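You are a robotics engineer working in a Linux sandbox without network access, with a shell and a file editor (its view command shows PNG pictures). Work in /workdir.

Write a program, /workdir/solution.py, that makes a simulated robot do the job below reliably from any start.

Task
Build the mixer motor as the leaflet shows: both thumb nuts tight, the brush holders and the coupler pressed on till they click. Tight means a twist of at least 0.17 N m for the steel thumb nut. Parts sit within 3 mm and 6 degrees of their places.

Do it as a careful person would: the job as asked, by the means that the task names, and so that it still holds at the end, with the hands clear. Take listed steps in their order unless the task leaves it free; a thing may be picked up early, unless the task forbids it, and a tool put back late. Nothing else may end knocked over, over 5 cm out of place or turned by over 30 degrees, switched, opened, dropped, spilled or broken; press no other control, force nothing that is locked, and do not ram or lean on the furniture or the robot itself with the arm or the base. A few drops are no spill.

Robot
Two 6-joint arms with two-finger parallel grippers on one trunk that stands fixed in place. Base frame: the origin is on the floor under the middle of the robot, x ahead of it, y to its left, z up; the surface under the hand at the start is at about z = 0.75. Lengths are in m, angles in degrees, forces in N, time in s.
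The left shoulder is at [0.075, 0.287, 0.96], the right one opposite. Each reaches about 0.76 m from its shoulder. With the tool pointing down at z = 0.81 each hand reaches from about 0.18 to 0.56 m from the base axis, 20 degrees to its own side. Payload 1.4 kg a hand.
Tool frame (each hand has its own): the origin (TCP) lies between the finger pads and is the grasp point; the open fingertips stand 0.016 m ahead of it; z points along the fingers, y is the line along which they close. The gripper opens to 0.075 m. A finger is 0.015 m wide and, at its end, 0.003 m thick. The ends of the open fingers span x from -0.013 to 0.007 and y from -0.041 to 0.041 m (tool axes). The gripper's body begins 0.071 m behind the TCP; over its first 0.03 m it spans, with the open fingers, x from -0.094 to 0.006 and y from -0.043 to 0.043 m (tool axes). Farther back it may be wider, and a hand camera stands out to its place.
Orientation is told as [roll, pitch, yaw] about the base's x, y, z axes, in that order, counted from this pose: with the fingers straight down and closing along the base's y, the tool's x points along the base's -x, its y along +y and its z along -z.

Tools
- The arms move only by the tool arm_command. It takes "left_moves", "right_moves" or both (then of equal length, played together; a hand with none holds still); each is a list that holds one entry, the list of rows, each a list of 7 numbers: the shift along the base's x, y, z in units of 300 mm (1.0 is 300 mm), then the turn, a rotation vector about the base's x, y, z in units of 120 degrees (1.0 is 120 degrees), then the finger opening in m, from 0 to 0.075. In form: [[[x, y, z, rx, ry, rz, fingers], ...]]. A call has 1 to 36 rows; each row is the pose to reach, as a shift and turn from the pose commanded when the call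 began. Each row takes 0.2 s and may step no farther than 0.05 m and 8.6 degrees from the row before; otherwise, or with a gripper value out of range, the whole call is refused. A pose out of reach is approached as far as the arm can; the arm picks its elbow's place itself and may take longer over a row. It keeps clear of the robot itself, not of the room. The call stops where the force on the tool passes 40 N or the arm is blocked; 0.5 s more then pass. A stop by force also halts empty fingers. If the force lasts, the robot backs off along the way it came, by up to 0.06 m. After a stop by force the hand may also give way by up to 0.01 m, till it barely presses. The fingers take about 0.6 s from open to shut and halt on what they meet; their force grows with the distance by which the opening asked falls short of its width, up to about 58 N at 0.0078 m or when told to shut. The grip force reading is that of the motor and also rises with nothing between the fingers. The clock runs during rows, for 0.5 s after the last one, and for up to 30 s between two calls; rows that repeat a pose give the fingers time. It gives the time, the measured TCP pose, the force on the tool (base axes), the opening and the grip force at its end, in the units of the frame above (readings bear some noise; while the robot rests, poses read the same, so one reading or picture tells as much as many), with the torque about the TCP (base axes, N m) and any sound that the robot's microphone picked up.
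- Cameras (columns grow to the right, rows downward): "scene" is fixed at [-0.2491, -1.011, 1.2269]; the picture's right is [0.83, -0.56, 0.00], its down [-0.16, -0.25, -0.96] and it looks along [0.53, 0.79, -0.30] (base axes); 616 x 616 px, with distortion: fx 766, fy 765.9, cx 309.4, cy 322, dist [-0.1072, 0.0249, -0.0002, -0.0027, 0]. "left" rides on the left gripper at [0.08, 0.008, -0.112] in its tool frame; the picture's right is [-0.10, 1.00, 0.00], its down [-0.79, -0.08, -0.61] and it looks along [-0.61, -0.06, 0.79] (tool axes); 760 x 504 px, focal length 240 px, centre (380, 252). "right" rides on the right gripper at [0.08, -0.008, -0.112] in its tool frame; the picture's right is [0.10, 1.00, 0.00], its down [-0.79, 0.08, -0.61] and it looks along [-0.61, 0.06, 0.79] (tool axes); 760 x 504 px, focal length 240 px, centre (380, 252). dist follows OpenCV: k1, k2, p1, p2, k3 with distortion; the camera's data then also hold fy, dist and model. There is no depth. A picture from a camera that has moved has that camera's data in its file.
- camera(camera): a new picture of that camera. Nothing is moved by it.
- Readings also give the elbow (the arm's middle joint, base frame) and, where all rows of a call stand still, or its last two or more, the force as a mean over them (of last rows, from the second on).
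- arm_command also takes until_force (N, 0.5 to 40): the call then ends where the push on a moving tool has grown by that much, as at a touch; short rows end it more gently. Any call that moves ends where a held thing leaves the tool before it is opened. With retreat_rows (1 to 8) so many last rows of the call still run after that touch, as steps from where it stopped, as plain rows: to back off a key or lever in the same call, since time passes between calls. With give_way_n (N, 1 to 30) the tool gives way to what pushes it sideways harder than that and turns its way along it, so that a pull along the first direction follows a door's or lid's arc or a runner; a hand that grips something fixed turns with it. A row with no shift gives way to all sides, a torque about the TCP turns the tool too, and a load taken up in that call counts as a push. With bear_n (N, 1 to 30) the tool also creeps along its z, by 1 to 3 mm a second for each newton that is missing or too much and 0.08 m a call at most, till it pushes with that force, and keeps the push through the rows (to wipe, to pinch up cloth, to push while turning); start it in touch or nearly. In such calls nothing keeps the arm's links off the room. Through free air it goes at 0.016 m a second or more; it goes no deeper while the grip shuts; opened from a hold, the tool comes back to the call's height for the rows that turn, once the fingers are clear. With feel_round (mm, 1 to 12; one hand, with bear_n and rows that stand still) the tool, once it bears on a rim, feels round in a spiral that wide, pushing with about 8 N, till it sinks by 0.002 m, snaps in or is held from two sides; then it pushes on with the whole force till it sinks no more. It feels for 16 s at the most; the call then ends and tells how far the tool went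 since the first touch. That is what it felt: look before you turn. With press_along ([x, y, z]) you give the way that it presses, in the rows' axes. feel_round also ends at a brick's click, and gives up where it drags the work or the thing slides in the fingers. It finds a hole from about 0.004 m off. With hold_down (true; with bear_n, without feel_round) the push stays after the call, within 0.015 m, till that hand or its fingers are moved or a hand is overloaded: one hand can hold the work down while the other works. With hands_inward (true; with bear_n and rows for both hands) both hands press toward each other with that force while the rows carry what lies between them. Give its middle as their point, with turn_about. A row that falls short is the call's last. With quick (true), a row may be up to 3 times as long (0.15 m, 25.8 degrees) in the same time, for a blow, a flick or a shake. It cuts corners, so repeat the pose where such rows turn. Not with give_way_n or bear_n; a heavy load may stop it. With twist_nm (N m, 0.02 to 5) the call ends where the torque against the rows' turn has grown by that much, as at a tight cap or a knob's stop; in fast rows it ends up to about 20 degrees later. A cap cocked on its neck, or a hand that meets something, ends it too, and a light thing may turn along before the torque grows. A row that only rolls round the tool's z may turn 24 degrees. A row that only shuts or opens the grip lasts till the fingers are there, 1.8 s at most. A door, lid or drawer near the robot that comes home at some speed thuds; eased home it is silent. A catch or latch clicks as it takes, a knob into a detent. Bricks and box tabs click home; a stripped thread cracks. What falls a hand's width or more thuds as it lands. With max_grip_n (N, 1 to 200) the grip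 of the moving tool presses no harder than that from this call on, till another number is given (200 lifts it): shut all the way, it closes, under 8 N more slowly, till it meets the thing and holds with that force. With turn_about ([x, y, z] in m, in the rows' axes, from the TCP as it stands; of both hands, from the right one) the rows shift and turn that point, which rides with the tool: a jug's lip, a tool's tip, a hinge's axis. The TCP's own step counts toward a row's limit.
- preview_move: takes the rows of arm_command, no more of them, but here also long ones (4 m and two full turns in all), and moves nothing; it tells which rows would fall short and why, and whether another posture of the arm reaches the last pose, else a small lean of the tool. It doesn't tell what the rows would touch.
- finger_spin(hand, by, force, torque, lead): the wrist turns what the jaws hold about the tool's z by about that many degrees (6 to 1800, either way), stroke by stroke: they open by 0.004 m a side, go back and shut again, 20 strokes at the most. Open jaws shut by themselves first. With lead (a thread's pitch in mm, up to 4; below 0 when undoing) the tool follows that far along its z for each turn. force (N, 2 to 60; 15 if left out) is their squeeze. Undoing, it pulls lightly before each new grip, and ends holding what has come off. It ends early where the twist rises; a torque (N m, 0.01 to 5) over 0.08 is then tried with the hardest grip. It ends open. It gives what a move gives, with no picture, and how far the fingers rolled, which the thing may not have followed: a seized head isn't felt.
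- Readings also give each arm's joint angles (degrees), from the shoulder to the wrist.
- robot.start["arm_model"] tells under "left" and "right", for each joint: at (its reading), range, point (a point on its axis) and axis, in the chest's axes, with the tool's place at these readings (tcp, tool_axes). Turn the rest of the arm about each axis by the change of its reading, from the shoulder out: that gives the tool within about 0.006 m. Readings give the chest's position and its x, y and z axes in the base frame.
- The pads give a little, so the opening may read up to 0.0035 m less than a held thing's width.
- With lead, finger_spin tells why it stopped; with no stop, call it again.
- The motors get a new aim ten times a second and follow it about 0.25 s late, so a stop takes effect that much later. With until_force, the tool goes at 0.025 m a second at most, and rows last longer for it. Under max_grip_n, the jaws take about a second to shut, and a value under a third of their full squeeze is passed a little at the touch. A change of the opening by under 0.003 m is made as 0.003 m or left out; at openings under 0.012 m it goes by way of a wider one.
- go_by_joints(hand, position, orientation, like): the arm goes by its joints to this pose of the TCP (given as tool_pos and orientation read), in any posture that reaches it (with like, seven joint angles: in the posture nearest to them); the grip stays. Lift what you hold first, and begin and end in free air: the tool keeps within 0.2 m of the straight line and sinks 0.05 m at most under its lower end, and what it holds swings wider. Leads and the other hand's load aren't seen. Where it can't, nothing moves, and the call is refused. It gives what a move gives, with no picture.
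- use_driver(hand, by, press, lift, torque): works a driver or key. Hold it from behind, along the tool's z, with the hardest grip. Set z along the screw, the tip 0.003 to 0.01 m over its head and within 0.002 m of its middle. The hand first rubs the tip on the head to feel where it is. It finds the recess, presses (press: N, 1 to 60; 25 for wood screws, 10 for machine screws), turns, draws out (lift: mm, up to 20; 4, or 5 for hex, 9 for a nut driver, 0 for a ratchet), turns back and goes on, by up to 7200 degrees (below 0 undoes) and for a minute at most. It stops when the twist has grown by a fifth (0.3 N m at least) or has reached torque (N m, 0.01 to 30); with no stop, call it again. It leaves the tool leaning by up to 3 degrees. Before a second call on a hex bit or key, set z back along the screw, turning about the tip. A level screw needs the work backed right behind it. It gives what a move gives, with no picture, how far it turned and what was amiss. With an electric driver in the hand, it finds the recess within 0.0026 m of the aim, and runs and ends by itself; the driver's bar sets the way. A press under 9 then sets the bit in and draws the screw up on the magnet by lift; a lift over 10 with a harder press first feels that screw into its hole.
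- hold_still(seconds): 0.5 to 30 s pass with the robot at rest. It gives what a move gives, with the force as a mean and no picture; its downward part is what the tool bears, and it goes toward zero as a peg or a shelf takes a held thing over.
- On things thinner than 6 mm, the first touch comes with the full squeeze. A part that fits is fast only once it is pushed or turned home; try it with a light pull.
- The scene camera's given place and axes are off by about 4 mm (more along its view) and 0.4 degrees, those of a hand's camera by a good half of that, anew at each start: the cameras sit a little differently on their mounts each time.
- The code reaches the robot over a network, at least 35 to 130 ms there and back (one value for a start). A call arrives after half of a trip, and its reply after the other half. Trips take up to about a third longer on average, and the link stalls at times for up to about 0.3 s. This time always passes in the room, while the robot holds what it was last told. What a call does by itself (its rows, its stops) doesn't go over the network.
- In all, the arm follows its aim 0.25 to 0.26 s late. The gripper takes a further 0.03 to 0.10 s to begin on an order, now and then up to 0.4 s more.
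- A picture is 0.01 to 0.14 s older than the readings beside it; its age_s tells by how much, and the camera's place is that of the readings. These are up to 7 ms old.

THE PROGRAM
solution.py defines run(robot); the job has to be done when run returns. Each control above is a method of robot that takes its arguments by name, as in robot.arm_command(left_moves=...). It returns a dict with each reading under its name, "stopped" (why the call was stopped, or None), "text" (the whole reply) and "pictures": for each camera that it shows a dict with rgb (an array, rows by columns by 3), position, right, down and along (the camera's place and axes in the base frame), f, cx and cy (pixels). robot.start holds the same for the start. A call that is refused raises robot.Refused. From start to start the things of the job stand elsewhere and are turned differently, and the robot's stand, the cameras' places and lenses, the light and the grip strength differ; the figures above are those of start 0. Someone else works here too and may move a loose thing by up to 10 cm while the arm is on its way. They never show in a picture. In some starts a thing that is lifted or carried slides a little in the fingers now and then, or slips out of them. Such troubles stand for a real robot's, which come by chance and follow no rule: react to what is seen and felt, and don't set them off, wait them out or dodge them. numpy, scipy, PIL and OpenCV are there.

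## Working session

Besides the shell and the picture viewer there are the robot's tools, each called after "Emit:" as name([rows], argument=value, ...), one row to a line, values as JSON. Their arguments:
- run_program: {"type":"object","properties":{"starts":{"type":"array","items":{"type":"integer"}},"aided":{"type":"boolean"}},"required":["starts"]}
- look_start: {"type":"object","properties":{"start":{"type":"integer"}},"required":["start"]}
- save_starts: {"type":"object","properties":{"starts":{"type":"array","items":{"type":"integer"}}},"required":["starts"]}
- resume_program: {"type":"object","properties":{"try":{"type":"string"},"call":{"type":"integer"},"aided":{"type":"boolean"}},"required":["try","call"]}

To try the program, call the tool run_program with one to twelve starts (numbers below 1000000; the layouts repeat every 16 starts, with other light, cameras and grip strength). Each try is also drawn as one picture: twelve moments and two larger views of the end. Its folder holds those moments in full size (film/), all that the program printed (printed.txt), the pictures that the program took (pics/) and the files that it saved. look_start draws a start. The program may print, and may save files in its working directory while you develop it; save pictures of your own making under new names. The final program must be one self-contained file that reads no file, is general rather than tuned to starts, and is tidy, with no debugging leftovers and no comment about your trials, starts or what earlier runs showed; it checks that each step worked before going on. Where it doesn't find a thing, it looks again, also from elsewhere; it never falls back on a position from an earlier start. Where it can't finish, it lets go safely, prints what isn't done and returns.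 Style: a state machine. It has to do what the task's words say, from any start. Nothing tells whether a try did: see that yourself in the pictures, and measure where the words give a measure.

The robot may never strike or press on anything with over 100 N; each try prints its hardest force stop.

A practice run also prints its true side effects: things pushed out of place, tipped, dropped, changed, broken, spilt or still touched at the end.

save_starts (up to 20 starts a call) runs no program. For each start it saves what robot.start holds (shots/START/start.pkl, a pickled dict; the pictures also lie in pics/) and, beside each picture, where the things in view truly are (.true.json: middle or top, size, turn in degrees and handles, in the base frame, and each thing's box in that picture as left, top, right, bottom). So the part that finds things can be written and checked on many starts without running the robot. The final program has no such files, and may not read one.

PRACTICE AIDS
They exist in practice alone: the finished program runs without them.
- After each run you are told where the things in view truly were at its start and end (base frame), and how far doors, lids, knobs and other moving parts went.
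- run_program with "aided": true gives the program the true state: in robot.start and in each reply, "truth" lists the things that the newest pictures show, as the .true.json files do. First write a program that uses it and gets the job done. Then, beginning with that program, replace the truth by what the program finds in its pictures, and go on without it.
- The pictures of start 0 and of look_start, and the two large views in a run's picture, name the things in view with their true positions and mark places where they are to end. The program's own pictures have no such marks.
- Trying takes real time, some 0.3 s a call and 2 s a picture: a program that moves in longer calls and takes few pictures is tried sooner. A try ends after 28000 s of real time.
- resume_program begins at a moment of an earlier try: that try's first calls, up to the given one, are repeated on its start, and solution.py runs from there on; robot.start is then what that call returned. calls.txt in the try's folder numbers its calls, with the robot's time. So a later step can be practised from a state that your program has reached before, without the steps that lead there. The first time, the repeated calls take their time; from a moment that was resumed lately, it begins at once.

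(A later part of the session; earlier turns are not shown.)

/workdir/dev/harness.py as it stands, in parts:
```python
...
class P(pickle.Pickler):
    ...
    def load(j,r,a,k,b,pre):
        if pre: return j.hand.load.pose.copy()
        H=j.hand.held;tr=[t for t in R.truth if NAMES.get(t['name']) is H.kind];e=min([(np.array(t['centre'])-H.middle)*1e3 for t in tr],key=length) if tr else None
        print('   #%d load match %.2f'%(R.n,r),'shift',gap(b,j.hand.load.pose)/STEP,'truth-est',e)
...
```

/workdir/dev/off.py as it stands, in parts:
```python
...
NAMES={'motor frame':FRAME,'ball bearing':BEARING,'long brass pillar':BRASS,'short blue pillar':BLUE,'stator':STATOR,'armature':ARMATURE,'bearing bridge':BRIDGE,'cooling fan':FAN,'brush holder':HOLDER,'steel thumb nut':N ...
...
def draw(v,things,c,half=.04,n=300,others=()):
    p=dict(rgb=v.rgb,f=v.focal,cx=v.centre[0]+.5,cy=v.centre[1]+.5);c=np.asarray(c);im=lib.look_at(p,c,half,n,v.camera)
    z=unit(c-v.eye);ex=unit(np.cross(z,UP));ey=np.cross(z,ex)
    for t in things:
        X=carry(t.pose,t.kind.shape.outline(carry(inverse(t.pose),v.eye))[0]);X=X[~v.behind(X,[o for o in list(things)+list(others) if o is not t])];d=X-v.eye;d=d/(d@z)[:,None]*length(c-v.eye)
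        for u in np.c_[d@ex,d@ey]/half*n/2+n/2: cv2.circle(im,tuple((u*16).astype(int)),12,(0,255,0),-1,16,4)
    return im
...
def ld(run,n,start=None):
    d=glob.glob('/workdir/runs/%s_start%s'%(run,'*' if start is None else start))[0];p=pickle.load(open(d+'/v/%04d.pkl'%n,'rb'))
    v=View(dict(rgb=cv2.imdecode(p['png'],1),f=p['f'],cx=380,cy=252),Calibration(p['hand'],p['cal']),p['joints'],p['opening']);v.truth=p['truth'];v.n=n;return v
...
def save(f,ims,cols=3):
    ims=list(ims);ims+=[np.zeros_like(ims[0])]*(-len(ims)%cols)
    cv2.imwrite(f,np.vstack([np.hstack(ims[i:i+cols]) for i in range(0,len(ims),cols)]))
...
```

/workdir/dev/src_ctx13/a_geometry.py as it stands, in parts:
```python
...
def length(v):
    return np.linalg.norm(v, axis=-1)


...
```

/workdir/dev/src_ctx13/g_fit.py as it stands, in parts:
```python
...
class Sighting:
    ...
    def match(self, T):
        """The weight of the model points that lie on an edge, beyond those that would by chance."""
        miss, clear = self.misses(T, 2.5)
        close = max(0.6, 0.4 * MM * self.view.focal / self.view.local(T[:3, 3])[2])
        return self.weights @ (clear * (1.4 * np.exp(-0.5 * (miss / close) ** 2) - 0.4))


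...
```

```bash
cd /workdir; cat src/h_find.py src/g_fit.py; sed -n 1,175p src/c_catalog.py
```

```text
# ---------------------------------------------------------------- finding things on the bench

WORK_AREA = np.array([[0.15, -0.58], [0.74, 0.58]])
LEDGES = {"peg board": (PLANK, BLOCK), "frame": (PLATE_TOP,), "motor": (PLATE_TOP,)}    # things may lie on these


class Relief:
    """The edges of several views, laid onto level planes over an area of the bench."""

    CELL = 2 * MM
    RIM = 56        # cells added all round, so that a thing may reach beyond the area

    def __init__(self, views, area):
        self.corner = area[0] - self.RIM * self.CELL
        self.inner = np.ceil((area[1] - area[0]) / self.CELL).astype(int)
        self.size = self.inner + 2 * self.RIM
        cells = np.stack(np.meshgrid(*map(np.arange, self.size)), -1)[::4, ::4]
        ground = np.dstack([self.corner + cells * self.CELL, np.full(cells.shape[:2], BENCH + 0.012)])
        cover = sum(view.sees(ground) * self.trust(view, ground) for view in views) + 0.15
        self.cover = cv2.resize(cv2.blur(cover, (3, 3)).astype(np.float32), tuple(self.size))[..., None]
        self.edges, self.levels = [np.concatenate(part) for part in zip(*map(self.edges_of, views))], {}

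    @staticmethod
    def trust(view, points):
        """Rises to 1 with the number of pixels on a square millimetre."""
        depth = np.maximum(view.local(points)[..., 2], 0.02)
        return np.minimum((view.focal * 1.2 * MM) ** 2 * (view.eye[2] - BENCH) / depth ** 3, 1)

    def edges_of(self, view):
        """Each edge point's place on the bench, its shift for a metre of height, its normal and its weight."""
        pixels, normal, weight = view.edgels
        rays, beside = view.rays(pixels), view.rays(pixels + np.c_[-np.sin(normal), np.cos(normal)])
        keep = (rays[:, 2] < -0.25) & (view.open_field[pixels[:, 1].astype(int), pixels[:, 0].astype(int)] > 0)
        slant, next_slant = (r[keep, :2] / r[keep, 2:] for r in (rays, beside))
        height = view.eye[2] - BENCH
        spots, run = view.eye[:2] - slant * height, (next_slant - slant) * height
        weight = weight[keep] * length(run) / self.CELL * self.trust(view, at_height(spots, BENCH))
        near = (spots > self.corner).all(1) & (spots < self.corner + self.size * self.CELL).all(1)
        keep = near & (length(spots - view.eye[:2]) < 0.45)
        return spots[keep], slant[keep], np.arctan2(run[keep, 1], run[keep, 0]), weight[keep]

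    def level(self, k):
        if k not in self.levels:
            spots, slant, direction, weight = self.edges
            cells = (spots + slant * k * self.CELL - self.corner) / self.CELL
            field = gather(cells, direction, weight, tuple(self.size[::-1]), 0.55) / self.cover
            self.levels[k] = cv2.split(field)
        return self.levels[k]

    def sweep(self, kind, T):
        """For each cell, how well the level edges of a thing lying like T over that cell fit."""
        points, tangents = kind.shape.outline(carry(inverse(T), [0.002, 0.001, BENCH + 2]))
        points, tangents = carry(T, points) - BENCH * UP, tangents @ T[:3, :3].T
        flat = np.flatnonzero((np.abs(tangents[:, 2]) < 0.5) & (points[:, 2] > 2 * MM))
        flat = flat[np.linspace(0, len(flat) - 1, min(len(flat), 56)).astype(int)]
        total = np.zeros(self.inner[::-1], np.float32)
        for (i, j, k), (x, y) in zip(np.round(points[flat] / self.CELL).astype(int), unit(tangents[flat, :2])):
            for field, share in zip(self.level(k), (x * x - y * y, 2 * x * y)):
                cv2.scaleAdd(field[self.RIM + j:, self.RIM + i:][:self.inner[1], :self.inner[0]], share, total, total)
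        return total / len(flat)

    def candidates(self, kind, rest, taken):
        """Things of the kind, resting so, at free places where they fit; the best first."""
        period = kind.period if not rest.on_side else 180 if kind.reversible else 360
        yaws = spaced(0, period, min(np.degrees(3 * MM / kind.extent), 15))[:-1] if period else [0]
        best, best_yaw = np.full(self.inner[::-1], -1, np.float32), np.zeros(self.inner[::-1], np.float32)
        for yaw in yaws:
            total = self.sweep(kind, kind.resting(rest, yaw, (0, 0)))
            best_yaw[total > best] = yaw
            np.maximum(best, total, out=best)
        rows, columns = np.nonzero((best >= cv2.dilate(best, np.ones((9, 9), np.uint8))) & (best > 0.04))
        order = np.argsort(-best[rows, columns])[:60]
        spots = self.corner + (np.c_[columns, rows][order] + self.RIM) * self.CELL
        for yaw, spot in zip(best_yaw[rows, columns][order], spots):
            thing = Thing(kind, kind.resting(rest, yaw, spot), rest)
            if not crowded(thing, taken):
                yield thing


def colour_fit(thing, views, others=(), inset=-0.01):
    """How like the thing's own colour its marks look (0 to 1); if it can, by those that lie inset from its outline."""
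    shape, fits = thing.kind.shape, []
    if shape.colour is None:
        return 1.0
    marks = carry(thing.pose, shape.marks)
    for view in views:
        eye = carry(inverse(thing.pose), view.eye)
        shown = (view.covers(marks) & ~hidden(eye, shape.marks, shape.solids, MM)
                 & ~view.behind(marks, in_line(view.eye, thing, others)))
        inner = shown & hidden(eye, 2 * shape.marks - eye, shape.solids, inset)
        if shown.any():
            colour = np.median(view.colours(marks[inner if inner.any() else shown]), 0)
            red, green, blue = np.log((colour + 5) / (shape.colour + 5))
            misses = np.array([green / 0.6, (red - green) / 0.22, (green - blue) / 0.27])
            fits.append(np.exp(-0.5 * misses @ misses))
    return np.mean(fits) if fits else 0.5


def rate(thing, views, others=(), reach=3.0):
    """Settles the thing where it fits best nearby and rates it by edges and colour."""
    match = relocate(thing, views, others, reach)
    if match < FAINT:
        return 0.0
    return match * (0.4 + 0.6 * colour_fit(thing, [s.view for s in sightings(thing, views, others)], others))


def overlap(a, b):
    """Whether one of two things reaches well into the other; a peg may."""
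    if length(a.middle - b.middle) > a.kind.extent + b.kind.extent:
        return False
    tests = [(b, a.skin)] if b.kind is BOARD else [(p, np.vstack([q.skin, q.middle])) for p, q in ((a, b), (b, a))]
    return any(depth_in(carry(inverse(p.pose), points), p.kind.shape.solids).max() > 2 * MM for p, points in tests)


def depth_in(points, solids):
    """How deep each point lies in the solids; outside them, about minus its distance."""
    return np.max([-(points @ planes[:, :3].T + planes[:, 3]).max(-1) for planes in solids], 0)


def search(wanted, views, known, area=WORK_AREA, any_rest=False, least=FOUND, plausible=None):
    """Looks for things of the wanted kinds beside the known ones, the large ones first."""
    if not wanted:
        return []
    relief, found = Relief(views, area), []
    for group in (group for group in (KINDS[:2], KINDS[2:6], KINDS[6:]) if set(group) & set(wanted)):
        rated, taken = [], known + found
        bases = [(base, Relief(views, bounds(base.skin))) for base in taken
                 if base.kind.name in LEDGES and (any_rest or base.kind is BOARD) and within(base.skin, area).any()]
        ledges = [(base, over, top) for base, over in bases for top in LEDGES[base.kind.name][:1 + any_rest]]
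        for kind in (kind for kind in group if kind in wanted):
            for rest in kind.rests if any_rest else kind.rests[:1]:
                things = list(islice(filter(plausible, relief.candidates(kind, rest, taken)), 5 + len(wanted) // 3))
                for base, over, top in ledges:
                    on_ledge = over.candidates(kind, replace(rest, lift=rest.lift + top), taken)
                    things += islice((thing for thing in on_ledge if stands_over(thing, base, top)), 2)
                rated += [(rate(thing, views, taken), thing) for thing in things]
        for rating, thing in sorted(rated, key=lambda pair: -pair[0]):
            room = sum(other.kind is thing.kind for other in found) < wanted.count(thing.kind)
            if rating > least and room and not crowded(thing, known + found):
                found.append(thing)
    return found


def lacking(kinds):
    """The kind of each thing of the job that is not among these."""
    return [kind for kind in KINDS for _ in range(kind.count - kinds.count(kind))]


def crowded(thing, others):
    return any(overlap(thing, other) for other in others)


def stands_over(thing, base, top):
    foot = at_height(thing.middle[:2], BENCH + (top - 4) * MM)
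    return depth_in(carry(inverse(base.pose), foot), base.kind.shape.solids) > -MM


def bounds(points, margin=0.0):
    return np.array([points[:, :2].min(0) - margin, points[:, :2].max(0) + margin])


def within(points, area):
    return (points[..., :2] >= area[0]).all(-1) & (points[..., :2] <= area[1]).all(-1)


# ---------------------------------------------------------------- fitting models to pictures

ON_BENCH = np.array([20, 20, 0.3, 0.1, 0.1, 20.0])      # how far a pose may be off, in mm and degrees
AS_SEEN = np.array([2.5, 2.5, 1.2, 0.25, 0.25, 10])     # the same for a known thing, with the camera's error
FOUND, FAINT = 0.22, 0.14                               # how well a thing that is seen matches, and one that may be


class Sighting:
    """The edges of one thing that should show in one view."""

    def __init__(self, view, thing, others=()):
        self.view, shape = view, thing.kind.shape
        points, tangents = shape.outline(carry(inverse(thing.pose), view.eye))
        placed = carry(thing.pose, points)
        keep = view.covers(placed)
        if keep.any():
            keep[keep] = ~view.behind(placed[keep], in_line(view.eye, thing, others))
        self.share = keep.mean()
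        self.points, self.tangents = points[keep], tangents[keep]
        run = (view.slopes(placed[keep]) @ (self.tangents @ thing.pose[:3, :3].T)[..., None])[..., 0]
        self.weights = np.minimum(length(run) * shape.spacing * MM / 2.5, 1)
        self.along = unit(run)
        self.across = self.along[:, ::-1] * [1, -1]
        self.size = self.weights.sum()

    def scores(self, poses):
        """For each pose, how much of the outline lies on edges of the right direction."""
        pick = slice(None, None, len(self.points) // 120 + 1)
        field = sample(self.view.edge_field, self.view.project(carry(poses, self.points[pick])))
        x, y = self.across[pick].T
        return (field * np.c_[x * x - y * y, 2 * x * y]).sum(-1) @ self.weights[pick] * pick.step

    def misses(self, T, reach):
        """Pixels from each model point to the edge that fits it best, and how clear that edge is."""
        steps = np.arange(-reach - 1, reach + 1.01, 0.5)
        line = self.view.project(carry(T, self.points))[:, None] + steps[:, None] * self.across[:, None]
        tones = sum(sample(self.view.tones, line + k * self.along[:, None]) / 3 / TONE_SCALE for k in (-0.8, 0, 0.8))
        slope = length(tones[:, 2:] - tones[:, :-2])
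        before, here, after = slope[:, :-2], slope[:, 1:-1], slope[:, 2:]
        miss = steps[2:-2] + 0.25 * (before - after) / np.minimum(before + after - 2 * here, -1e-9)
        clear = ((here > before) & (here >= after)) * here ** 2 / (here ** 2 + 0.07 ** 2)
        best = np.arange(len(miss)), (clear * here ** 0.3 * np.exp(-0.5 * (miss / (0.6 * reach)) ** 2)).argmax(1)
        return np.clip(miss[best], -reach, reach), clear[best]

    def terms(self, T, reach):
        """Normal equations for a step (mm, degrees) of T."""
        miss, clear = self.misses(T, reach)
        placed = carry(T, self.points)
        J = (self.across[:, None] @ self.view.slopes(placed))[:, 0]
        J = np.c_[J, np.cross(placed - T[:3, 3], J)] * STEP
        weighted = J.T * (self.weights * clear / (1 + (miss / (0.3 * reach)) ** 2))
        return weighted @ J, weighted @ miss

    def match(self, T):
        """The weight of the model points that lie on an edge, beyond those that would by chance."""
        miss, clear = self.misses(T, 2.5)
        close = max(0.6, 0.4 * MM * self.view.focal / self.view.local(T[:3, 3])[2])
        return self.weights @ (clear * (1.4 * np.exp(-0.5 * (miss / close) ** 2) - 0.4))


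def in_line(eye, thing, others):
    """Those of the others that may stand between eye and thing."""
    sight, found = thing.middle - eye, []
    for other in others:
        to_other = other.middle - eye
        along = np.clip(to_other @ sight / (sight @ sight), 0, 1)
        if other is not thing and length(to_other - along * sight) < other.kind.extent + thing.kind.extent:
            found.append(other)
    return found


def sightings(thing, views, others=(), most=6):
    """The views that show most of the thing."""
    near = [view for view in views if view.local(thing.middle)[2] > 0.03 and length(view.eye - thing.middle) < 0.6]
    found = [Sighting(view, thing, others) for view in near if view.covers(thing.skin[::5]).any()]
    return sorted((s for s in found if s.size > (4 if s.share > 0.25 else 50)), key=lambda s: -s.size)[:most]


def refine(thing, seen, spread, reaches=(3, 2.5, 2, 1.5, 1.5), expected=None, axes=np.eye(3)):
    """Moves the thing onto the edges seen. spread, in the given axes, tells how far it may be from expected."""
    if not seen:
        return 0.0
    expected = thing.pose if expected is None else expected
    frame = np.kron(np.eye(2), axes)
    prior, slack = frame @ np.diag(spread ** -2.0) @ frame.T, np.diag(VIEW_SLACK[:3] ** -2)
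    shifts = np.zeros((len(seen), 3))
    for reach in reaches:
        H, g, own = prior.copy(), prior @ (gap(thing.pose, expected) / STEP), []
        for sighting, shift in zip(seen, shifts):
            Hv, gv = sighting.terms(shifted(thing.pose, shift * MM), reach)
            K = np.linalg.solve(Hv[:3, :3] + slack, np.c_[Hv[:3], gv[:3] - slack @ shift]) * (len(seen) > 1)
            H, g = H + Hv - Hv[:, :3] @ K[:, :6], g + gv - Hv[:, :3] @ K[:, 6]
            own.append(K)
        step = np.linalg.solve(H, g)
        thing.pose = nudged(thing.pose, step * STEP)
        shifts += [K[:, 6] - K[:, :6] @ step for K in own]
    matches = [s.match(shifted(thing.pose, shift * MM)) for s, shift in zip(seen, shifts)]
    return sum(matches) / sum(s.size for s in seen)


def steps_grid(*axes):
    """All pose steps that combine the given values (mm and degrees)."""
    return np.stack(np.meshgrid(*axes, indexing="ij"), -1).reshape(-1, 6) * STEP


def either_way(limit, step):
    return step * np.arange(-round(limit / step), round(limit / step) + 1)


def best_of(poses, seen):
    return poses[np.argmax(sum(sighting.scores(poses) for sighting in seen))]


def relocate(thing, views, others=(), reach=6.0):
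    """Finds a thing on the bench near where it is thought to be. Returns how well it matches (0 to 1)."""
    seen = sightings(thing, views, others)
    if not seen:
        return 0.0
    fine = np.degrees(1.5 * MM / length((thing.skin - thing.middle)[:, :2]).max())
    turns = either_way(min(fine * max(3, reach / 1.5), 25), fine) if thing.turns else [0]
    shifts = either_way(reach, 1.0 if reach < 8 else 1.5)
    thing.pose = best_of(nudged(thing.settled, steps_grid(shifts, shifts, [0], [0], [0], turns)), seen[:3])
    return refine(thing, sightings(thing, [s.view for s in seen], others) or seen, ON_BENCH)


def see_again(thing, view, others, reaches, least):
    """Finds a thing in one view, the nearest likeness first. Its pose takes in what the view's own place is off by."""
    before, best = thing.settled, (0.0, thing.pose)
    for reach in reaches:
        thing.pose = before
        relocate(thing, [view], others, reach)
        match = refine(thing, sightings(thing, [view], others), AS_SEEN, (2, 1.5, 1.5), before)
        if match > (best[0] + 0.15 if best[0] else least):
            best = match, thing.pose
        if match > 2 * FOUND:
            break
    thing.pose = best[1]
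    return best[0]


def calibrate_by_things(views, calibrations, things, earlier):
    """Bundle adjustment on the things' edges, on top of the earlier equations: it ties the views to the bench."""
    seen = [sightings(thing, views, things, 8) for thing in things]
    moved = np.zeros(6 * len(views))
    for reach in (2.5, 2, 1.5, 1.5):
        information, pull, solutions = earlier[0].copy(), earlier[1] - earlier[0] @ moved, []
        for thing, own in zip(things, seen):
            H, link = np.diag(ON_BENCH ** -2.0), np.zeros((len(moved), 6))
            g = H @ (gap(thing.pose, thing.settled) / STEP)
            for sighting in own:
                Hv, gv = sighting.terms(thing.pose, reach)
                lever, at = -np.eye(6), 6 * views.index(sighting.view) + np.arange(6)
                lever[:3, 3:] = np.cross(np.eye(3), thing.pose[:3, 3] - sighting.view.eye) * np.radians(1) / MM
                information[np.ix_(at, at)] += lever.T @ Hv @ lever
                pull[at] += lever.T @ gv
                H, g, link[at] = H + Hv, g + gv, lever.T @ Hv
            solutions.append(np.linalg.solve(H, np.c_[link.T, g]))
            information, pull = information - link @ solutions[-1][:, :-1], pull - link @ solutions[-1][:, -1]
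        steps = adjust_cameras(views, calibrations, information, pull).ravel()
        moved += steps
        for thing, solution in zip(things, solutions):
            thing.pose = nudged(thing.pose, (solution[:, -1] - solution[:, :-1] @ steps) * STEP)


# ---------------------------------------------------------------- the parts

STUD_X, STUD_TOP, SOCKET_Y = 40, 108, 28      # mm, in the frame's axes
PLANK, BLOCK, PLATE_TOP = 8, 22, 14           # mm, the tops of the peg board, its block and the frame's plate
RED, GOLD, NAVY, COPPER = (180, 93, 78), (102, 73, 34), (56, 59, 80), (178, 98, 56)
STEEL, SLATE, BLACK = (185, 180, 170), (66, 58, 53), (52, 41, 30)


def frame_shape():
    plate = mirrored([(64.3, 38.5), (62.7, 42.7), (58.5, 44.25)])
    shape = Shape(3.0).loop(plate, 2.4, 12.6).prism(plate, 0, 13.2)
    shape.spacing = 2.0
    shape.circle(17, 23.2).circle(13.2, 22.4).circle(6, 18.5).barrel(16.9, 14, 18.5)
    shape.prism(ring(13, 8), 18, 18.7).rim(15, 24)
    for side in (1, -1):
        block = rectangle(9.95, 11.45, (0, side * SOCKET_Y))
        shape.loop(block, 14.2, 28.9).loop(rectangle(5.2, 7.2, (0, side * SOCKET_Y)), 29.8).prism(block, 14, 29.4)
        shape.barrel(2.87, 14, STUD_TOP - 3, (side * STUD_X, 0)).circle(1.5, STUD_TOP - 0.3, at=(side * STUD_X, 0))
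        shape.prism(ring(1.5, 3, (side * STUD_X, 0)), STUD_TOP - 3, STUD_TOP)
    return shape


def bearing_shape():
    shape = Shape().circle(12.9, 0.5, 9.4).barrel(12.9, 0.3, 9.6)
    return shape.circle(10.35, 0, 10).circle(6.9, 0, 10).circle(4.3, 0.6, 9.4).paint(RED, ring(8.6, 12), 0, 10)


def pillar_shape(height, colour):
    shape = Shape().circle(6.87, 0.6, height - 0.7).circle(3.5, 0.5, height - 0.5).barrel(6.9, 0.3, height - 0.3)
    return shape.paint(colour, ring(6.9, 12), 0.35 * height, 0.65 * height)


def holder_shape():
    body, peg = rectangle(7.3, 11.7), rectangle(4.1, 6.8)
    shape = Shape().loop(body, 9.5, 22.7).posts(body, 10.5, 21.5).prism(rectangle(7.6, 11.9), 9.2, 22.8)
    shape.loop(peg, 0.3).posts(peg, 1, 9).prism(peg, 0, 9)
    for side, (half, y) in product((1, -1), ((4.1, 14.0), (2.5, 15.4))):
        face = [(x, side * y, z) for x, z in rectangle(half, half, (0, 16.1))]
        for a, b in zip(face, face[1:] + face[:1]):
            shape.line(a, b)
    shape.prism(rectangle(4.1, 14.2), 12, 20.2)
    return shape.paint(SLATE, rectangle(7.8, 6), 12, 16, 20).paint(SLATE, rectangle(3, 6), 23)


def stator_shape():
    core = mirrored([(47.9, 8.9), (21.8, 27.9)])
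    shape = Shape(2.5).loop(core, 6.5, 25.8).posts(core, 7, 25).prism(core, 6.3, 26.2).circle(18.25, 6.3, 26.3)
    for side in (1, -1):
        shape.circle(3.1, 6.3, 26.3, at=(side * STUD_X, 0))
        winding = [(x, side * y) for x, y in ((-18, 17), (-9, 26), (9, 26), (18, 17))]
        shape.prism(winding, 26.2, 32).prism(winding, 1, 6.3)
    return shape


def armature_shape():
    shape = Shape().barrel(3.8, 2, 10).barrel(6.5, 10, 13).barrel(9.7, 15, 27).barrel(15, 28, 33)
    shape.barrel(16.9, 34.5, 53.5).barrel(14.5, 54, 59.5).prism(ring(10, 8), 59, 62).barrel(6.5, 63, 73)
    shape.barrel(3.75, 73, 121.5).circle(9.7, 15).circle(16.9, 34.5, 53.5).circle(15.3, 54.5).circle(14.5, 59.5)
    shape.circle(6.5, 63, 73).circle(2.7, 122.7)
    return shape.paint(COPPER, ring(11, 12), 62).paint(COPPER, ring(9.7, 12), 21).paint(COPPER, ring(13, 12), 28)


def bridge_shape():
    plate = mirrored([(50, 8), (14, 19)])
    shape = Shape(2.5).loop(plate, 0.2, 6.8).prism(plate, 0, 7)
    shape.circle(16.86, 12.3).circle(13.25, 11.2).prism(ring(16.86, 12), 7, 11.3).rim(15, 13)
    for side in (1, -1):
        shape.circle(3.2, 0, 7, at=(side * STUD_X, 0))
    return shape


def nut_shape():
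    shape = Shape().circle(12.5, 4.5, 13.3).circle(2.95, 0.3, 13.6).barrel(12.5, 4.5, 13.7).barrel(7, 0, 4.5)
    return shape.paint(STEEL, ring(8.6, 12), 14)


def fan_shape():
    shape = Shape().circle(27.2, 8.4).circle(8.8, 17.2).circle(4.4, 17.8).prism(ring(27, 16), 6.3, 8.4)
    shape.prism(ring(8.5, 8), 0, 17.5)
    for direction in ring(1, 12):
        shape.line([*direction * 11, 18.4], [*direction * 26, 18.4])
    return shape.rim(27, 18)


def coupler_shape():
    shape = Shape().circle(14.8, 0.4).circle(14.1, 17).barrel(14.65, 0.3, 17.2)
    return shape.paint(BLACK, ring(14.85, 12), 5, 10)


def board_shape():
    plank, block = rectangle(99.7, 21.7), rectangle(21.7, 21.7, (78, 0))
    shape = Shape(3.0).loop(plank, 0.3, 7.8).prism(plank, 0, PLANK).loop(block, 21.8).prism(block, PLANK, BLOCK)
    for x in (-82, -44, -6, 32):
        shape.barrel(2.7, 8, 22, (x, 0))
    return shape.circle(4.4, 22, at=(78, 0))


@dataclass(frozen=True)
class Rest:
    """How a thing can lie: spun about its z, then tipped about y (degrees), with its origin this high (mm)."""
    tip: float = 0
    lift: float = 0
    spin: float = 0

    @property
    def on_side(self):
        return self.tip % 180 > 0


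UPRIGHT = Rest()


@dataclass(eq=False)
class Kind:
    name: str
    shape: Shape
    height: float                   # mm
    count: int = 1
    period: float = 0               # degrees after which it looks the same; 0 if it is round
    rests: tuple = (UPRIGHT,)       # how it can lie; the usual way first
    reversible: bool = False        # the same upside down

    def __post_init__(self):
        self.radius = length(self.shape.skin[:, :2]).max()
        self.middle = np.array([0, 0, self.height / 2 * MM])
        self.extent = length(self.shape.skin - self.middle).max()

    def resting(self, rest, yaw, spot):
        """Its pose with its middle over spot."""
        R = about("z", yaw) @ about("y", rest.tip) @ about("z", rest.spin)
        return pose(R, np.append(spot, BENCH + rest.lift * MM) - (R @ self.middle) * [1, 1, 0])


FRAME = Kind("frame", frame_shape(), STUD_TOP, period=180)
BEARING = Kind("bearing", bearing_shape(), 10, 2, rests=(UPRIGHT, Rest(90, 13)), reversible=True)
HOLDER = Kind("brush holder", holder_shape(), 23, 2, 180,
              rests=(Rest(90, 7.9), UPRIGHT, Rest(180, 23), Rest(55, 5.3, 90)))
BRASS = Kind("brass pillar", pillar_shape(38, GOLD), 38, 2, rests=(UPRIGHT, Rest(90, 7)), reversible=True)
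STATOR = Kind("stator", stator_shape(), 33, period=180)
ARMATURE = Kind("armature", armature_shape(), 123, rests=(UPRIGHT, Rest(90, 17.3)))
BLUE = Kind("blue pillar", pillar_shape(20, NAVY), 20, 2, rests=(UPRIGHT, Rest(90, 7)), reversible=True)
BRIDGE = Kind("bridge", bridge_shape(), 13, period=180)
NUT = Kind("thumb nut", nut_shape(), 14, 2, rests=(UPRIGHT, Rest(90, 12.5), Rest(180, 14)))
FAN = Kind("fan", fan_shape(), 18, period=30)
COUPLER = Kind("coupler", coupler_shape(), 18, rests=(UPRIGHT, Rest(90, 15), Rest(180, 18)))
BOARD = Kind("peg board", board_shape(), 22, period=360)
KINDS = (FRAME, BOARD, STATOR, BRIDGE, FAN, ARMATURE, BEARING, COUPLER, HOLDER, NUT, BRASS, BLUE)


@dataclass(eq=False)
class Thing:
    kind: Kind
    pose: np.ndarray
    rest: Rest = UPRIGHT

    @property
    def settled(self):
        """Its pose, put exactly at the height and tilt of its rest."""
        hinge = (self.pose[:3, :3] @ about("z", -self.rest.spin))[:, 1]
        return self.kind.resting(self.rest, angle(-hinge[0], hinge[1]), self.middle[:2])

    @property
    def middle(self):
        return carry(self.pose, self.kind.middle)

    @property
    def skin(self):
        return carry(self.pose, self.kind.shape.skin)

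    @property
    def turns(self):
        """Whether a turn about the vertical changes its looks."""
        return self.kind.period > 0 or abs(self.pose[2, 2]) < 0.9
```

```bash
cd /workdir/dev; cat off.py; ls ../runs/043_start114/v | awk '$1>="0750" && $1<="0825"' | tr '\n' ' '
```

```text
import sys,os,time; sys.path.insert(0,'/workdir/dev')
os.environ['OMP_NUM_THREADS']='1';os.environ['OPENBLAS_NUM_THREADS']='1'
import lib,build,pickle; build.load(globals())
np.set_printoptions(suppress=True,precision=2,linewidth=200);cv2.setNumThreads(1)
NAMES={'motor frame':FRAME,'ball bearing':BEARING,'long brass pillar':BRASS,'short blue pillar':BLUE,'stator':STATOR,'armature':ARMATURE,'bearing bridge':BRIDGE,'cooling fan':FAN,'brush holder':HOLDER,'steel thumb nut':NUT,'black coupler':COUPLER,'peg board':BOARD}
def true_thing(t):
    k=NAMES[t['name']];R=about('z',t['yaw'])
    if k is HOLDER and t['tilt']>45: R=R@about('y',-90)
    T=pose(R,np.array(t['centre'])-R@k.middle);rest=Rest(0,8 if T[2,3]>.755 else 0)
    if k is HOLDER and t['tilt']>45: T=T@pose(about('z',180));rest=k.rests[0]
    return Thing(k,T,rest)
def mkview(l,cal):
    h=l['cam'];T=pose(lib.rpy2R(l['read'][h+'_orientation']),l['read'][h+'_tool_pos']);v=View(l['pic'],cal[h],joints_for(h,T),l['read'][h+'_width']);v.tag=l['tag'];v.truth=l['truth'];return v
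def survey(s,cached=True):
    dn=f'/workdir/runs/008_start{s}' if isinstance(s,int) else s;L=lib.load_log(dn);cal={h:Calibration(h) for h in SIDES}
    V=[mkview(l,cal) for l in L if l['tag']=='survey'];f=dn+'/cal.pkl'
    if cached and os.path.exists(f):
        vals,cams,spots=pickle.load(open(f,'rb'));cal={h:Calibration(h,vals[h]) for h in SIDES}
        for v,c in zip(V,cams): v.camera=c;v.mount=cal[v.hand].mount
    else:
        spots,eq=calibrate_by_spots(V,cal);F=search([k for k in KINDS for i in range(k.count)],V,[]);calibrate_by_things(V,cal,F,eq);print('found',len(F));pickle.dump(({h:c.values for h,c in cal.items()},[v.camera for v in V],spots),open(f,'wb'))
    tr={(t['name'],tuple(t['centre'])):t for l in L for t in l['truth'] or [] if t['name'] in NAMES}
    return L,V,cal,spots,[true_thing(t) for t in tr.values()]
def draw(v,things,c,half=.04,n=300,others=()):
    p=dict(rgb=v.rgb,f=v.focal,cx=v.centre[0]+.5,cy=v.centre[1]+.5);c=np.asarray(c);im=lib.look_at(p,c,half,n,v.camera)
    z=unit(c-v.eye);ex=unit(np.cross(z,UP));ey=np.cross(z,ex)
    for t in things:
        X=carry(t.pose,t.kind.shape.outline(carry(inverse(t.pose),v.eye))[0]);X=X[~v.behind(X,[o for o in list(things)+list(others) if o is not t])];d=X-v.eye;d=d/(d@z)[:,None]*length(c-v.eye)
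        for u in np.c_[d@ex,d@ey]/half*n/2+n/2: cv2.circle(im,tuple((u*16).astype(int)),12,(0,255,0),-1,16,4)
    return im
STARTS=(1,4,7,12,13,14,15)
import glob
def ld(run,n,start=None):
    d=glob.glob('/workdir/runs/%s_start%s'%(run,'*' if start is None else start))[0];p=pickle.load(open(d+'/v/%04d.pkl'%n,'rb'))
    v=View(dict(rgb=cv2.imdecode(p['png'],1),f=p['f'],cx=380,cy=252),Calibration(p['hand'],p['cal']),p['joints'],p['opening']);v.truth=p['truth'];v.n=n;return v
def ldjob(run,n,start=None):
    d=glob.glob('/workdir/runs/%s_start%s'%(run,'*' if start is None else start))[0]
    f=max((f for f in glob.glob(d+'/ck/*') if int(os.path.basename(f)[:4])<=n),key=os.path.getmtime)
    class U(pickle.Unpickler):
        def persistent_load(s,i): return None if i=='robot' else KINDS[int(i[1:])] if i[0]=='K' else STAGES[int(i[1:].split(',')[0])][int(i.split(',')[1])]
        def find_class(s,m,n): return globals()[n] if m in('harness','__main__','off') else super().find_class(m,n)
    j=U(open(f,'rb')).load()
    for t in (j.world.everything()+j.world.fitted if j.world else [])+([j.move.source.thing,j.move.target.thing] if j.move else []):
        if isinstance(t.rest,tuple): t.rest=Rest(*t.rest)
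    return j
def save(f,ims,cols=3):
    ims=list(ims);ims+=[np.zeros_like(ims[0])]*(-len(ims)%cols)
    cv2.imwrite(f,np.vstack([np.hstack(ims[i:i+cols]) for i in range(0,len(ims),cols)]))
def topview(W,extra=(),S=1000):
    im=np.full((int(.75*S),int(1.3*S),3),255,np.uint8);px=lambda p:(int((.65-p[1])*S),int((.85-p[0])*S))
    for x in np.arange(.1,.85,.1): cv2.line(im,px((x,-.65)),px((x,.65)),(225,225,225));cv2.putText(im,'%.1f'%x,px((x,.64)),0,.4,0)
    for y in np.arange(-.6,.65,.1): cv2.line(im,px((.1,y)),px((.85,y)),(225,225,225));cv2.putText(im,'%.1f'%y,px((.11,y)),0,.4,0)
    C=W.cloud()
    for p in C[np.argsort(C[:,2])]: cv2.circle(im,px(p),1,tuple(int(c) for c in cv2.applyColorMap(np.uint8([[np.clip((p[2]-.75)/.15*255,0,255)]]),cv2.COLORMAP_JET)[0,0]),-1)
    for t in W.things: cv2.putText(im,t.kind.name[:5],px(t.middle+[.015,-.012,0]),0,.4,0)
    for P in extra:
        for p in P: cv2.circle(im,px(p),2,(255,0,255),-1)
    return im
class Rb: start={f'{h}_{k}':v for h in SIDES for k,v in dict(orientation=[0,0,0],tool_pos=[.3,SIDES[h]*.3,1],width=.07,wrist_force=[0,0,0],torque=[0,0,0]).items()}|dict(pictures={h:dict(position=np.zeros(3)) for h in SIDES})
def world(l):
    things,spots=pickle.load(open('/workdir/dev/worlds.pkl','rb'))[l]
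    return World([Thing(KINDS[k],T,Rest(*r)) for k,T,r in things],spots,{h:Calibration(h) for h in SIDES})
def views(run,s,a,b): return [ld(run,int(f[-8:-4]),s) for f in sorted(glob.glob(f'/workdir/runs/{run}_start{s}/v/*')) if a<=int(f[-8:-4])<=b]
def resurvey(run,s):
    V=[ld(run,int(f[-8:-4]),s) for f in sorted(glob.glob(f'/workdir/runs/{run}_start{s}/v/*'))[:24]];cal={h:Calibration(h) for h in SIDES}
    spots,eq=calibrate_by_spots(V,cal);tr={(t['name'],tuple(t['centre'])):t for v in V for t in v.truth or [] if t['name'] in NAMES}
    return V,cal,spots,eq,[true_thing(t) for t in tr.values()]
0752.pkl 0762.pkl 0764.pkl 0766.pkl 0768.pkl 0771.pkl 0783.pkl 0791.pkl 0794.pkl 0802.pkl 0810.pkl 0812.pkl 0819.pkl 0822.pkl 0824.pkl 
```

```bash
cd /workdir/dev; cat > t32.py <<'E'
from off import *
ims=[]
for n in (752,762,764,766,768,771,783,791,794,802,810,812,819,822):
    v=ld('043',n,114);tr=[t for t in v.truth if t['name']=='black coupler']
    if not tr: continue
    im=draw(v,[],tr[0]['centre'],.028,260);im=np.clip(255*(im/255.)**.6,0,255).astype(np.uint8);cv2.putText(im,'%d t%d'%(n,tr[0]['tilt']),(4,16),0,.55,(255,0,0),2);ims.append(im[...,::-1])
save('/workdir/dev/a.png',ims,5)
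E
python3 t32.py
```

```text
(no output)
```

View /workdir/dev/a.png

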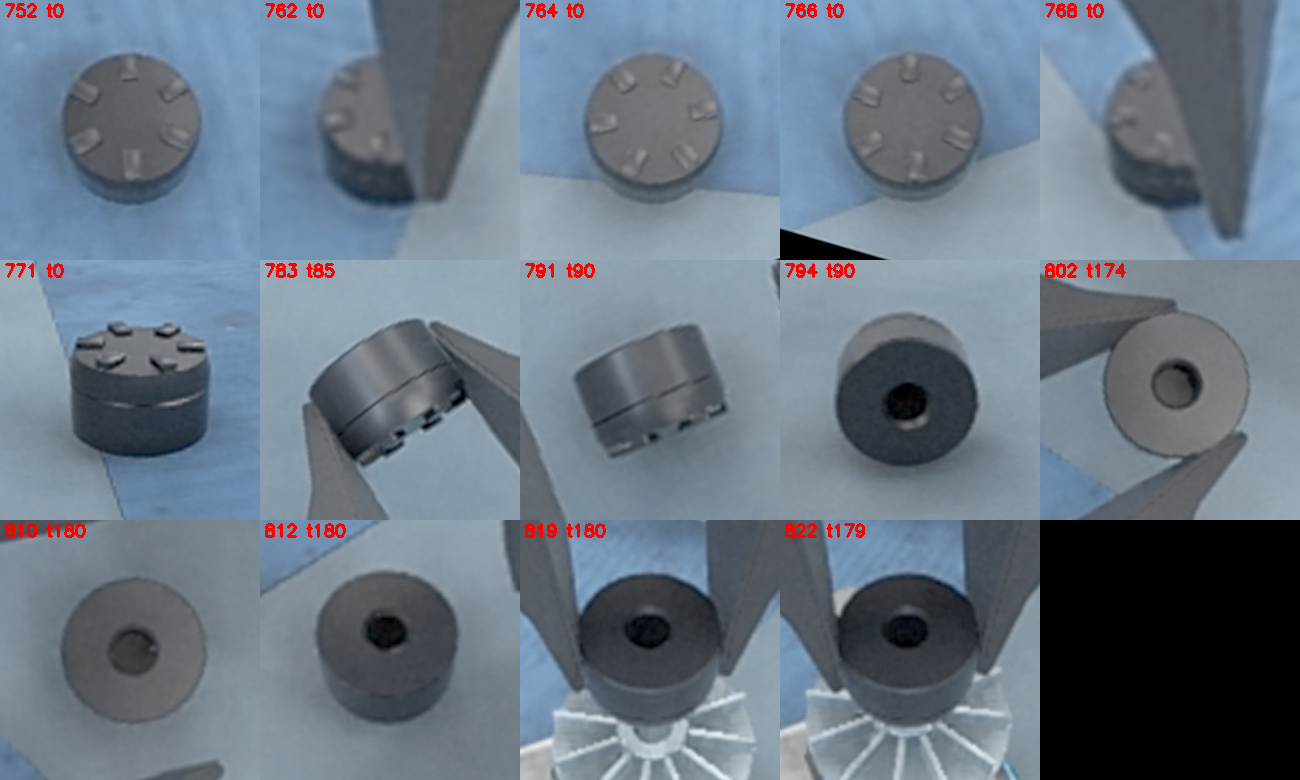

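```bash
cd /workdir/dev; cat ../src/b_shape.py; cat > t33.py <<'E'
from off import *
import re
rows=[]
for d in sorted(glob.glob('/workdir/runs/0[2-4]*_start*')):
    if not os.path.exists(d+'/out.txt'): continue
    for l in open(d+'/out.txt'):
        m=re.match(r'\s+#(\d+) UPDATE lost.*found \[(.*)\] missing',l)
        if not m: continue
        n=int(m[1]);fs=[f for f in sorted(glob.glob(d+'/v/*')) if n-12<=int(f[-8:-4])<=n]
        for name,mid,rest in re.findall(r"\('([^']+)', array\(\[([^\]]+)\]\), (\([^)]*\))\)",m[2]):
            if name not in('coupler','thumb nut','brush holder'): continue
            mid=np.array([float(x) for x in mid.split(',')]);tr=[]
            for f in fs:
                tr+=[t for t in pickle.load(open(f,'rb'))['truth'] or [] if t['name'] in NAMES and NAMES[t['name']].name==name and length(np.array(t['centre'])-mid)<.02]
            print(d.split('/')[-1],n,name,rest,tr and (tr[-1]['tilt'],tr[-1]['yaw'],tr[-1]['centre']))
E
python3 t33.py
```

```text
# ---------------------------------------------------------------- shapes

class Shape:
    """Edges, solids and colour marks of a thing. Built in mm, kept in m."""

    def __init__(self, spacing=2.0):
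        self.spacing = spacing
        self.points, self.tangents, self.skin, self.marks = np.zeros((4, 0, 3))
        self.barrels, self.solids, self.colour = [], [], None

    def _edge(self, points, tangents):
        self.points = np.vstack([self.points, points * MM])
        self.tangents = np.vstack([self.tangents, tangents])
        return self

    def line(self, a, b):
        a, b = np.array(a, float), np.array(b, float)
        n = max(1, round(length(b - a) / self.spacing))
        return self._edge(a + (b - a) * (np.arange(n)[:, None] + 0.5) / n, np.tile(unit(b - a), (n, 1)))

    def loop(self, corners, *heights):
        for z in heights:
            for a, b in zip(corners, np.roll(corners, -1, 0)):
                self.line([*a, z], [*b, z])
        return self

    def posts(self, corners, z0, z1):
        for corner in corners:
            self.line([*corner, z0], [*corner, z1])
        return self

    def circle(self, r, *heights, at=(0, 0), arc=(0, 360)):
        span = arc[1] - arc[0]
        n = max(round(12 * span / 360), round(np.radians(span) * r / self.spacing))
        a = np.radians(arc[0] + span * (np.arange(n) + 0.5) / n)
        for z in heights:
            self._edge(np.c_[at[0] + r * np.cos(a), at[1] + r * np.sin(a), np.full(n, z)],
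                       np.c_[-np.sin(a), np.cos(a), np.zeros(n)])
        return self

    def prism(self, corners, z0, z1):
        """A convex solid: it hides what lies behind it and is in the gripper's way."""
        self.solids.append(half_spaces(np.array([[*c, z] for c in corners for z in (z0, z1)]) * MM))
        middle = np.mean(corners, 0)
        rim = np.vstack([spaced(a, b, 7)[:-1] for a, b in zip(corners, np.roll(corners, -1, 0))])
        rings = int(length(rim - middle).min() / 9) + 1
        lid = np.vstack([middle + (rim - middle) * k / rings for k in range(1, rings + 1)])
        layers = [at_height(rim, z) for z in spaced(z0, z1, 8)[:-1]] + [at_height(lid, z1)]
        self.skin = np.vstack([self.skin] + [layer * MM for layer in layers])
        return self

    def barrel(self, r, z0, z1, at=(0, 0)):
        """An upright cylinder; its two outline edges depend on the view."""
        heights = spaced(z0, z1, min(self.spacing, (z1 - z0) / 3))[1:-1]
        self.barrels.append((np.array([[*at, z] for z in heights]) * MM, r * MM))
        return self.prism(ring(r, 6 if r < 5 else 12, at), z0, z1)

    def rim(self, r, z):
        """A thin round wall's top: it is in the gripper's way, but hides nothing."""
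        self.skin = np.vstack([self.skin, at_height(ring(r, 32), z) * MM])
        return self

    def paint(self, colour, corners, *heights):
        self.colour = np.array(colour)
        self.marks = np.vstack([self.marks, np.array([[*c, z] for c in corners for z in heights]) * MM])
        return self

    def join(self, other, T):
        """Takes in another shape, placed at T."""
        self._edge(carry(T, other.points) / MM, other.tangents @ T[:3, :3].T)
        self.skin = np.vstack([self.skin, carry(T, other.skin)])
        self.barrels += [(carry(T, centres), r) for centres, r in other.barrels]
        self.solids += [planes @ inverse(T) for planes in other.solids]
        return self

    def outline(self, eye):
        """Edge points and tangents that show from eye, in the shape's own axes."""
        points, tangents = [self.points], [self.tangents]
        for centres, r in self.barrels:
            axis = unit(centres[-1] - centres[0])
            across = np.cross(axis, eye - centres[0])
            c, across = r / max(length(across), r), unit(across)
            for side in (1, -1):
                points.append(centres + r * (c * np.cross(across, axis) + side * np.sqrt(1 - c * c) * across))
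                tangents.append(np.tile(axis, (len(centres), 1)))
        points, tangents = np.vstack(points), np.vstack(tangents)
        shown = ~hidden(eye, points, self.solids)
        return points[shown], tangents[shown]


def spaced(a, b, step):
    """Even steps from a to b, both included."""
    return np.linspace(a, b, int(np.ceil(np.linalg.norm(np.subtract(b, a)) / step)) + 1)


def at_height(spots, z):
    return np.insert(spots, 2, z, axis=-1)


def ring(r, n, at=(0, 0)):
    a = np.arange(n) * 2 * np.pi / n
    return np.c_[at[0] + r * np.cos(a), at[1] + r * np.sin(a)]


def rectangle(half_x, half_y, at=(0, 0)):
    return mirrored([(half_x, half_y)]) + at


def mirrored(quarter):
    """A polygon from the corners of its first quadrant."""
    q = np.array(quarter, float)
    return np.vstack([q, q[::-1] * [-1, 1], -q, q[::-1] * [1, -1]])


def hidden(eye, points, solids, skin=0.6 * MM):
    """Which points lie behind one of the convex solids (shrunk by skin), seen from eye."""
    out = np.zeros(len(points), bool)
    for planes in solids:
        start = planes[:, :3] @ eye + planes[:, 3] + skin
        slope = (points - eye) @ planes[:, :3].T
        slope[np.abs(slope) < 1e-9] = 1e-9
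        cut = -start / slope
        enter = np.where(slope < 0, cut, 0).max(1)
        leave = np.where(slope > 0, cut, 1).min(1)
        out |= enter < np.minimum(leave, 1)
    return out
026_start34 128 brush holder (90, 7.9) (90, -138.0, [0.394, -0.21, 0.758])
026_start36 553 thumb nut (90, 12.5) (90, 175.0, [0.461, -0.01, 0.763])
026_start37 216 brush holder (180, 23) (180, -79.0, [0.418, -0.183, 0.761])
026_start37 316 coupler (0, 0) (0, -69.0, [0.475, -0.065, 0.759])
028_start40 586 thumb nut (0, 0) []
028_start41 65 brush holder (90, 7.9) (90, -16.0, [0.543, 0.15, 0.758])
028_start41 481 thumb nut (0, 0) (0, -59.0, [0.325, -0.059, 0.757])
028_start41 588 thumb nut (0, 0) (0, -1.0, [0.604, -0.237, 0.757])
028_start41 624 thumb nut (0, 0) (0, -2.0, [0.383, -0.22, 0.757])
029_start48 669 thumb nut (0, 0) (0, -160.0, [0.367, -0.039, 0.757])
029_start50 552 thumb nut (0, 0) (0, -117.0, [0.446, 0.017, 0.757])
030_start62 756 thumb nut (0, 0) (0, -119.0, [0.387, -0.188, 0.757])
031_start64 767 thumb nut (0, 0) (0, -149.0, [0.349, -0.021, 0.757])
031_start64 1172 coupler (0, 0) (0, 149.0, [0.416, 0.215, 0.759])
031_start65 305 brush holder (0, 0) (0, 169.0, [0.436, -0.196, 0.761])
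031_start66 242 brush holder (90, 21.9) (90, -138.0, [0.364, -0.006, 0.772])
031_start67 1090 thumb nut (90, 12.5) []
031_start67 1110 thumb nut (0, 14) []
031_start67 1195 thumb nut (180, 14) []
031_start69 251 brush holder (0, 0) (0, 168.0, [0.419, 0.078, 0.761])
031_start71 288 brush holder (0, 8) (0, -115.0, [0.381, -0.276, 0.769])
031_start71 818 thumb nut (0, 0) (0, 56.0, [0.263, -0.224, 0.757])
031_start71 1201 coupler (0, 0) (0, 78.0, [0.425, 0.177, 0.759])
032_start77 247 brush holder (90, 7.9) (90, -2.0, [0.368, -0.093, 0.758])
037_start81 420 thumb nut (0, 0) (0, -133.0, [0.498, -0.126, 0.757])
037_start82 257 thumb nut (0, 0) (0, 175.0, [0.256, -0.268, 0.757])
037_start83 627 thumb nut (0, 0) (0, 40.0, [0.42, -0.415, 0.757])
037_start84 264 brush holder (0, 0) []
037_start84 347 brush holder (90, 7.9) []
037_start84 366 brush holder (90, 7.9) []
037_start84 449 brush holder (90, 7.9) []
037_start86 307 brush holder (90, 7.9) (90, 122.0, [0.491, -0.244, 0.758])
037_start86 448 brush holder (90, 7.9) (90, 19.0, [0.436, 0.085, 0.758])
038_start84 163 brush holder (90,7.9) (90, -152.0, [0.343, 0.096, 0.758])
039_start91 165 brush holder (90,7.9) (90, 13.0, [0.426, -0.165, 0.758])
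039_start95 207 brush holder (90,7.9) (90, 90.0, [0.278, 0.072, 0.758])
041_start108 193 brush holder (90,7.9) (90, 88.0, [0.447, -0.352, 0.758])
041_start110 579 thumb nut (0,0) (0, -135.0, [0.361, -0.135, 0.757])
043_start112 196 brush holder (0,0) (0, 121.0, [0.356, -0.081, 0.761])
043_start112 499 thumb nut (0,0) (0, -174.0, [0.38, -0.084, 0.757])
043_start113 209 brush holder (0,0) (0, -152.0, [0.402, 0.016, 0.761])
043_start113 845 coupler (0,0) (0, -144.0, [0.582, 0.228, 0.759])
043_start114 466 thumb nut (0,0) (0, -106.0, [0.485, 0.021, 0.757])
043_start114 768 coupler (180,18) (0, 103.0, [0.281, 0.292, 0.759])
043_start115 173 brush holder (0,0) (0, -126.0, [0.293, 0.159, 0.761])
043_start115 498 thumb nut (0,0) (0, 54.0, [0.463, -0.38, 0.757])
```

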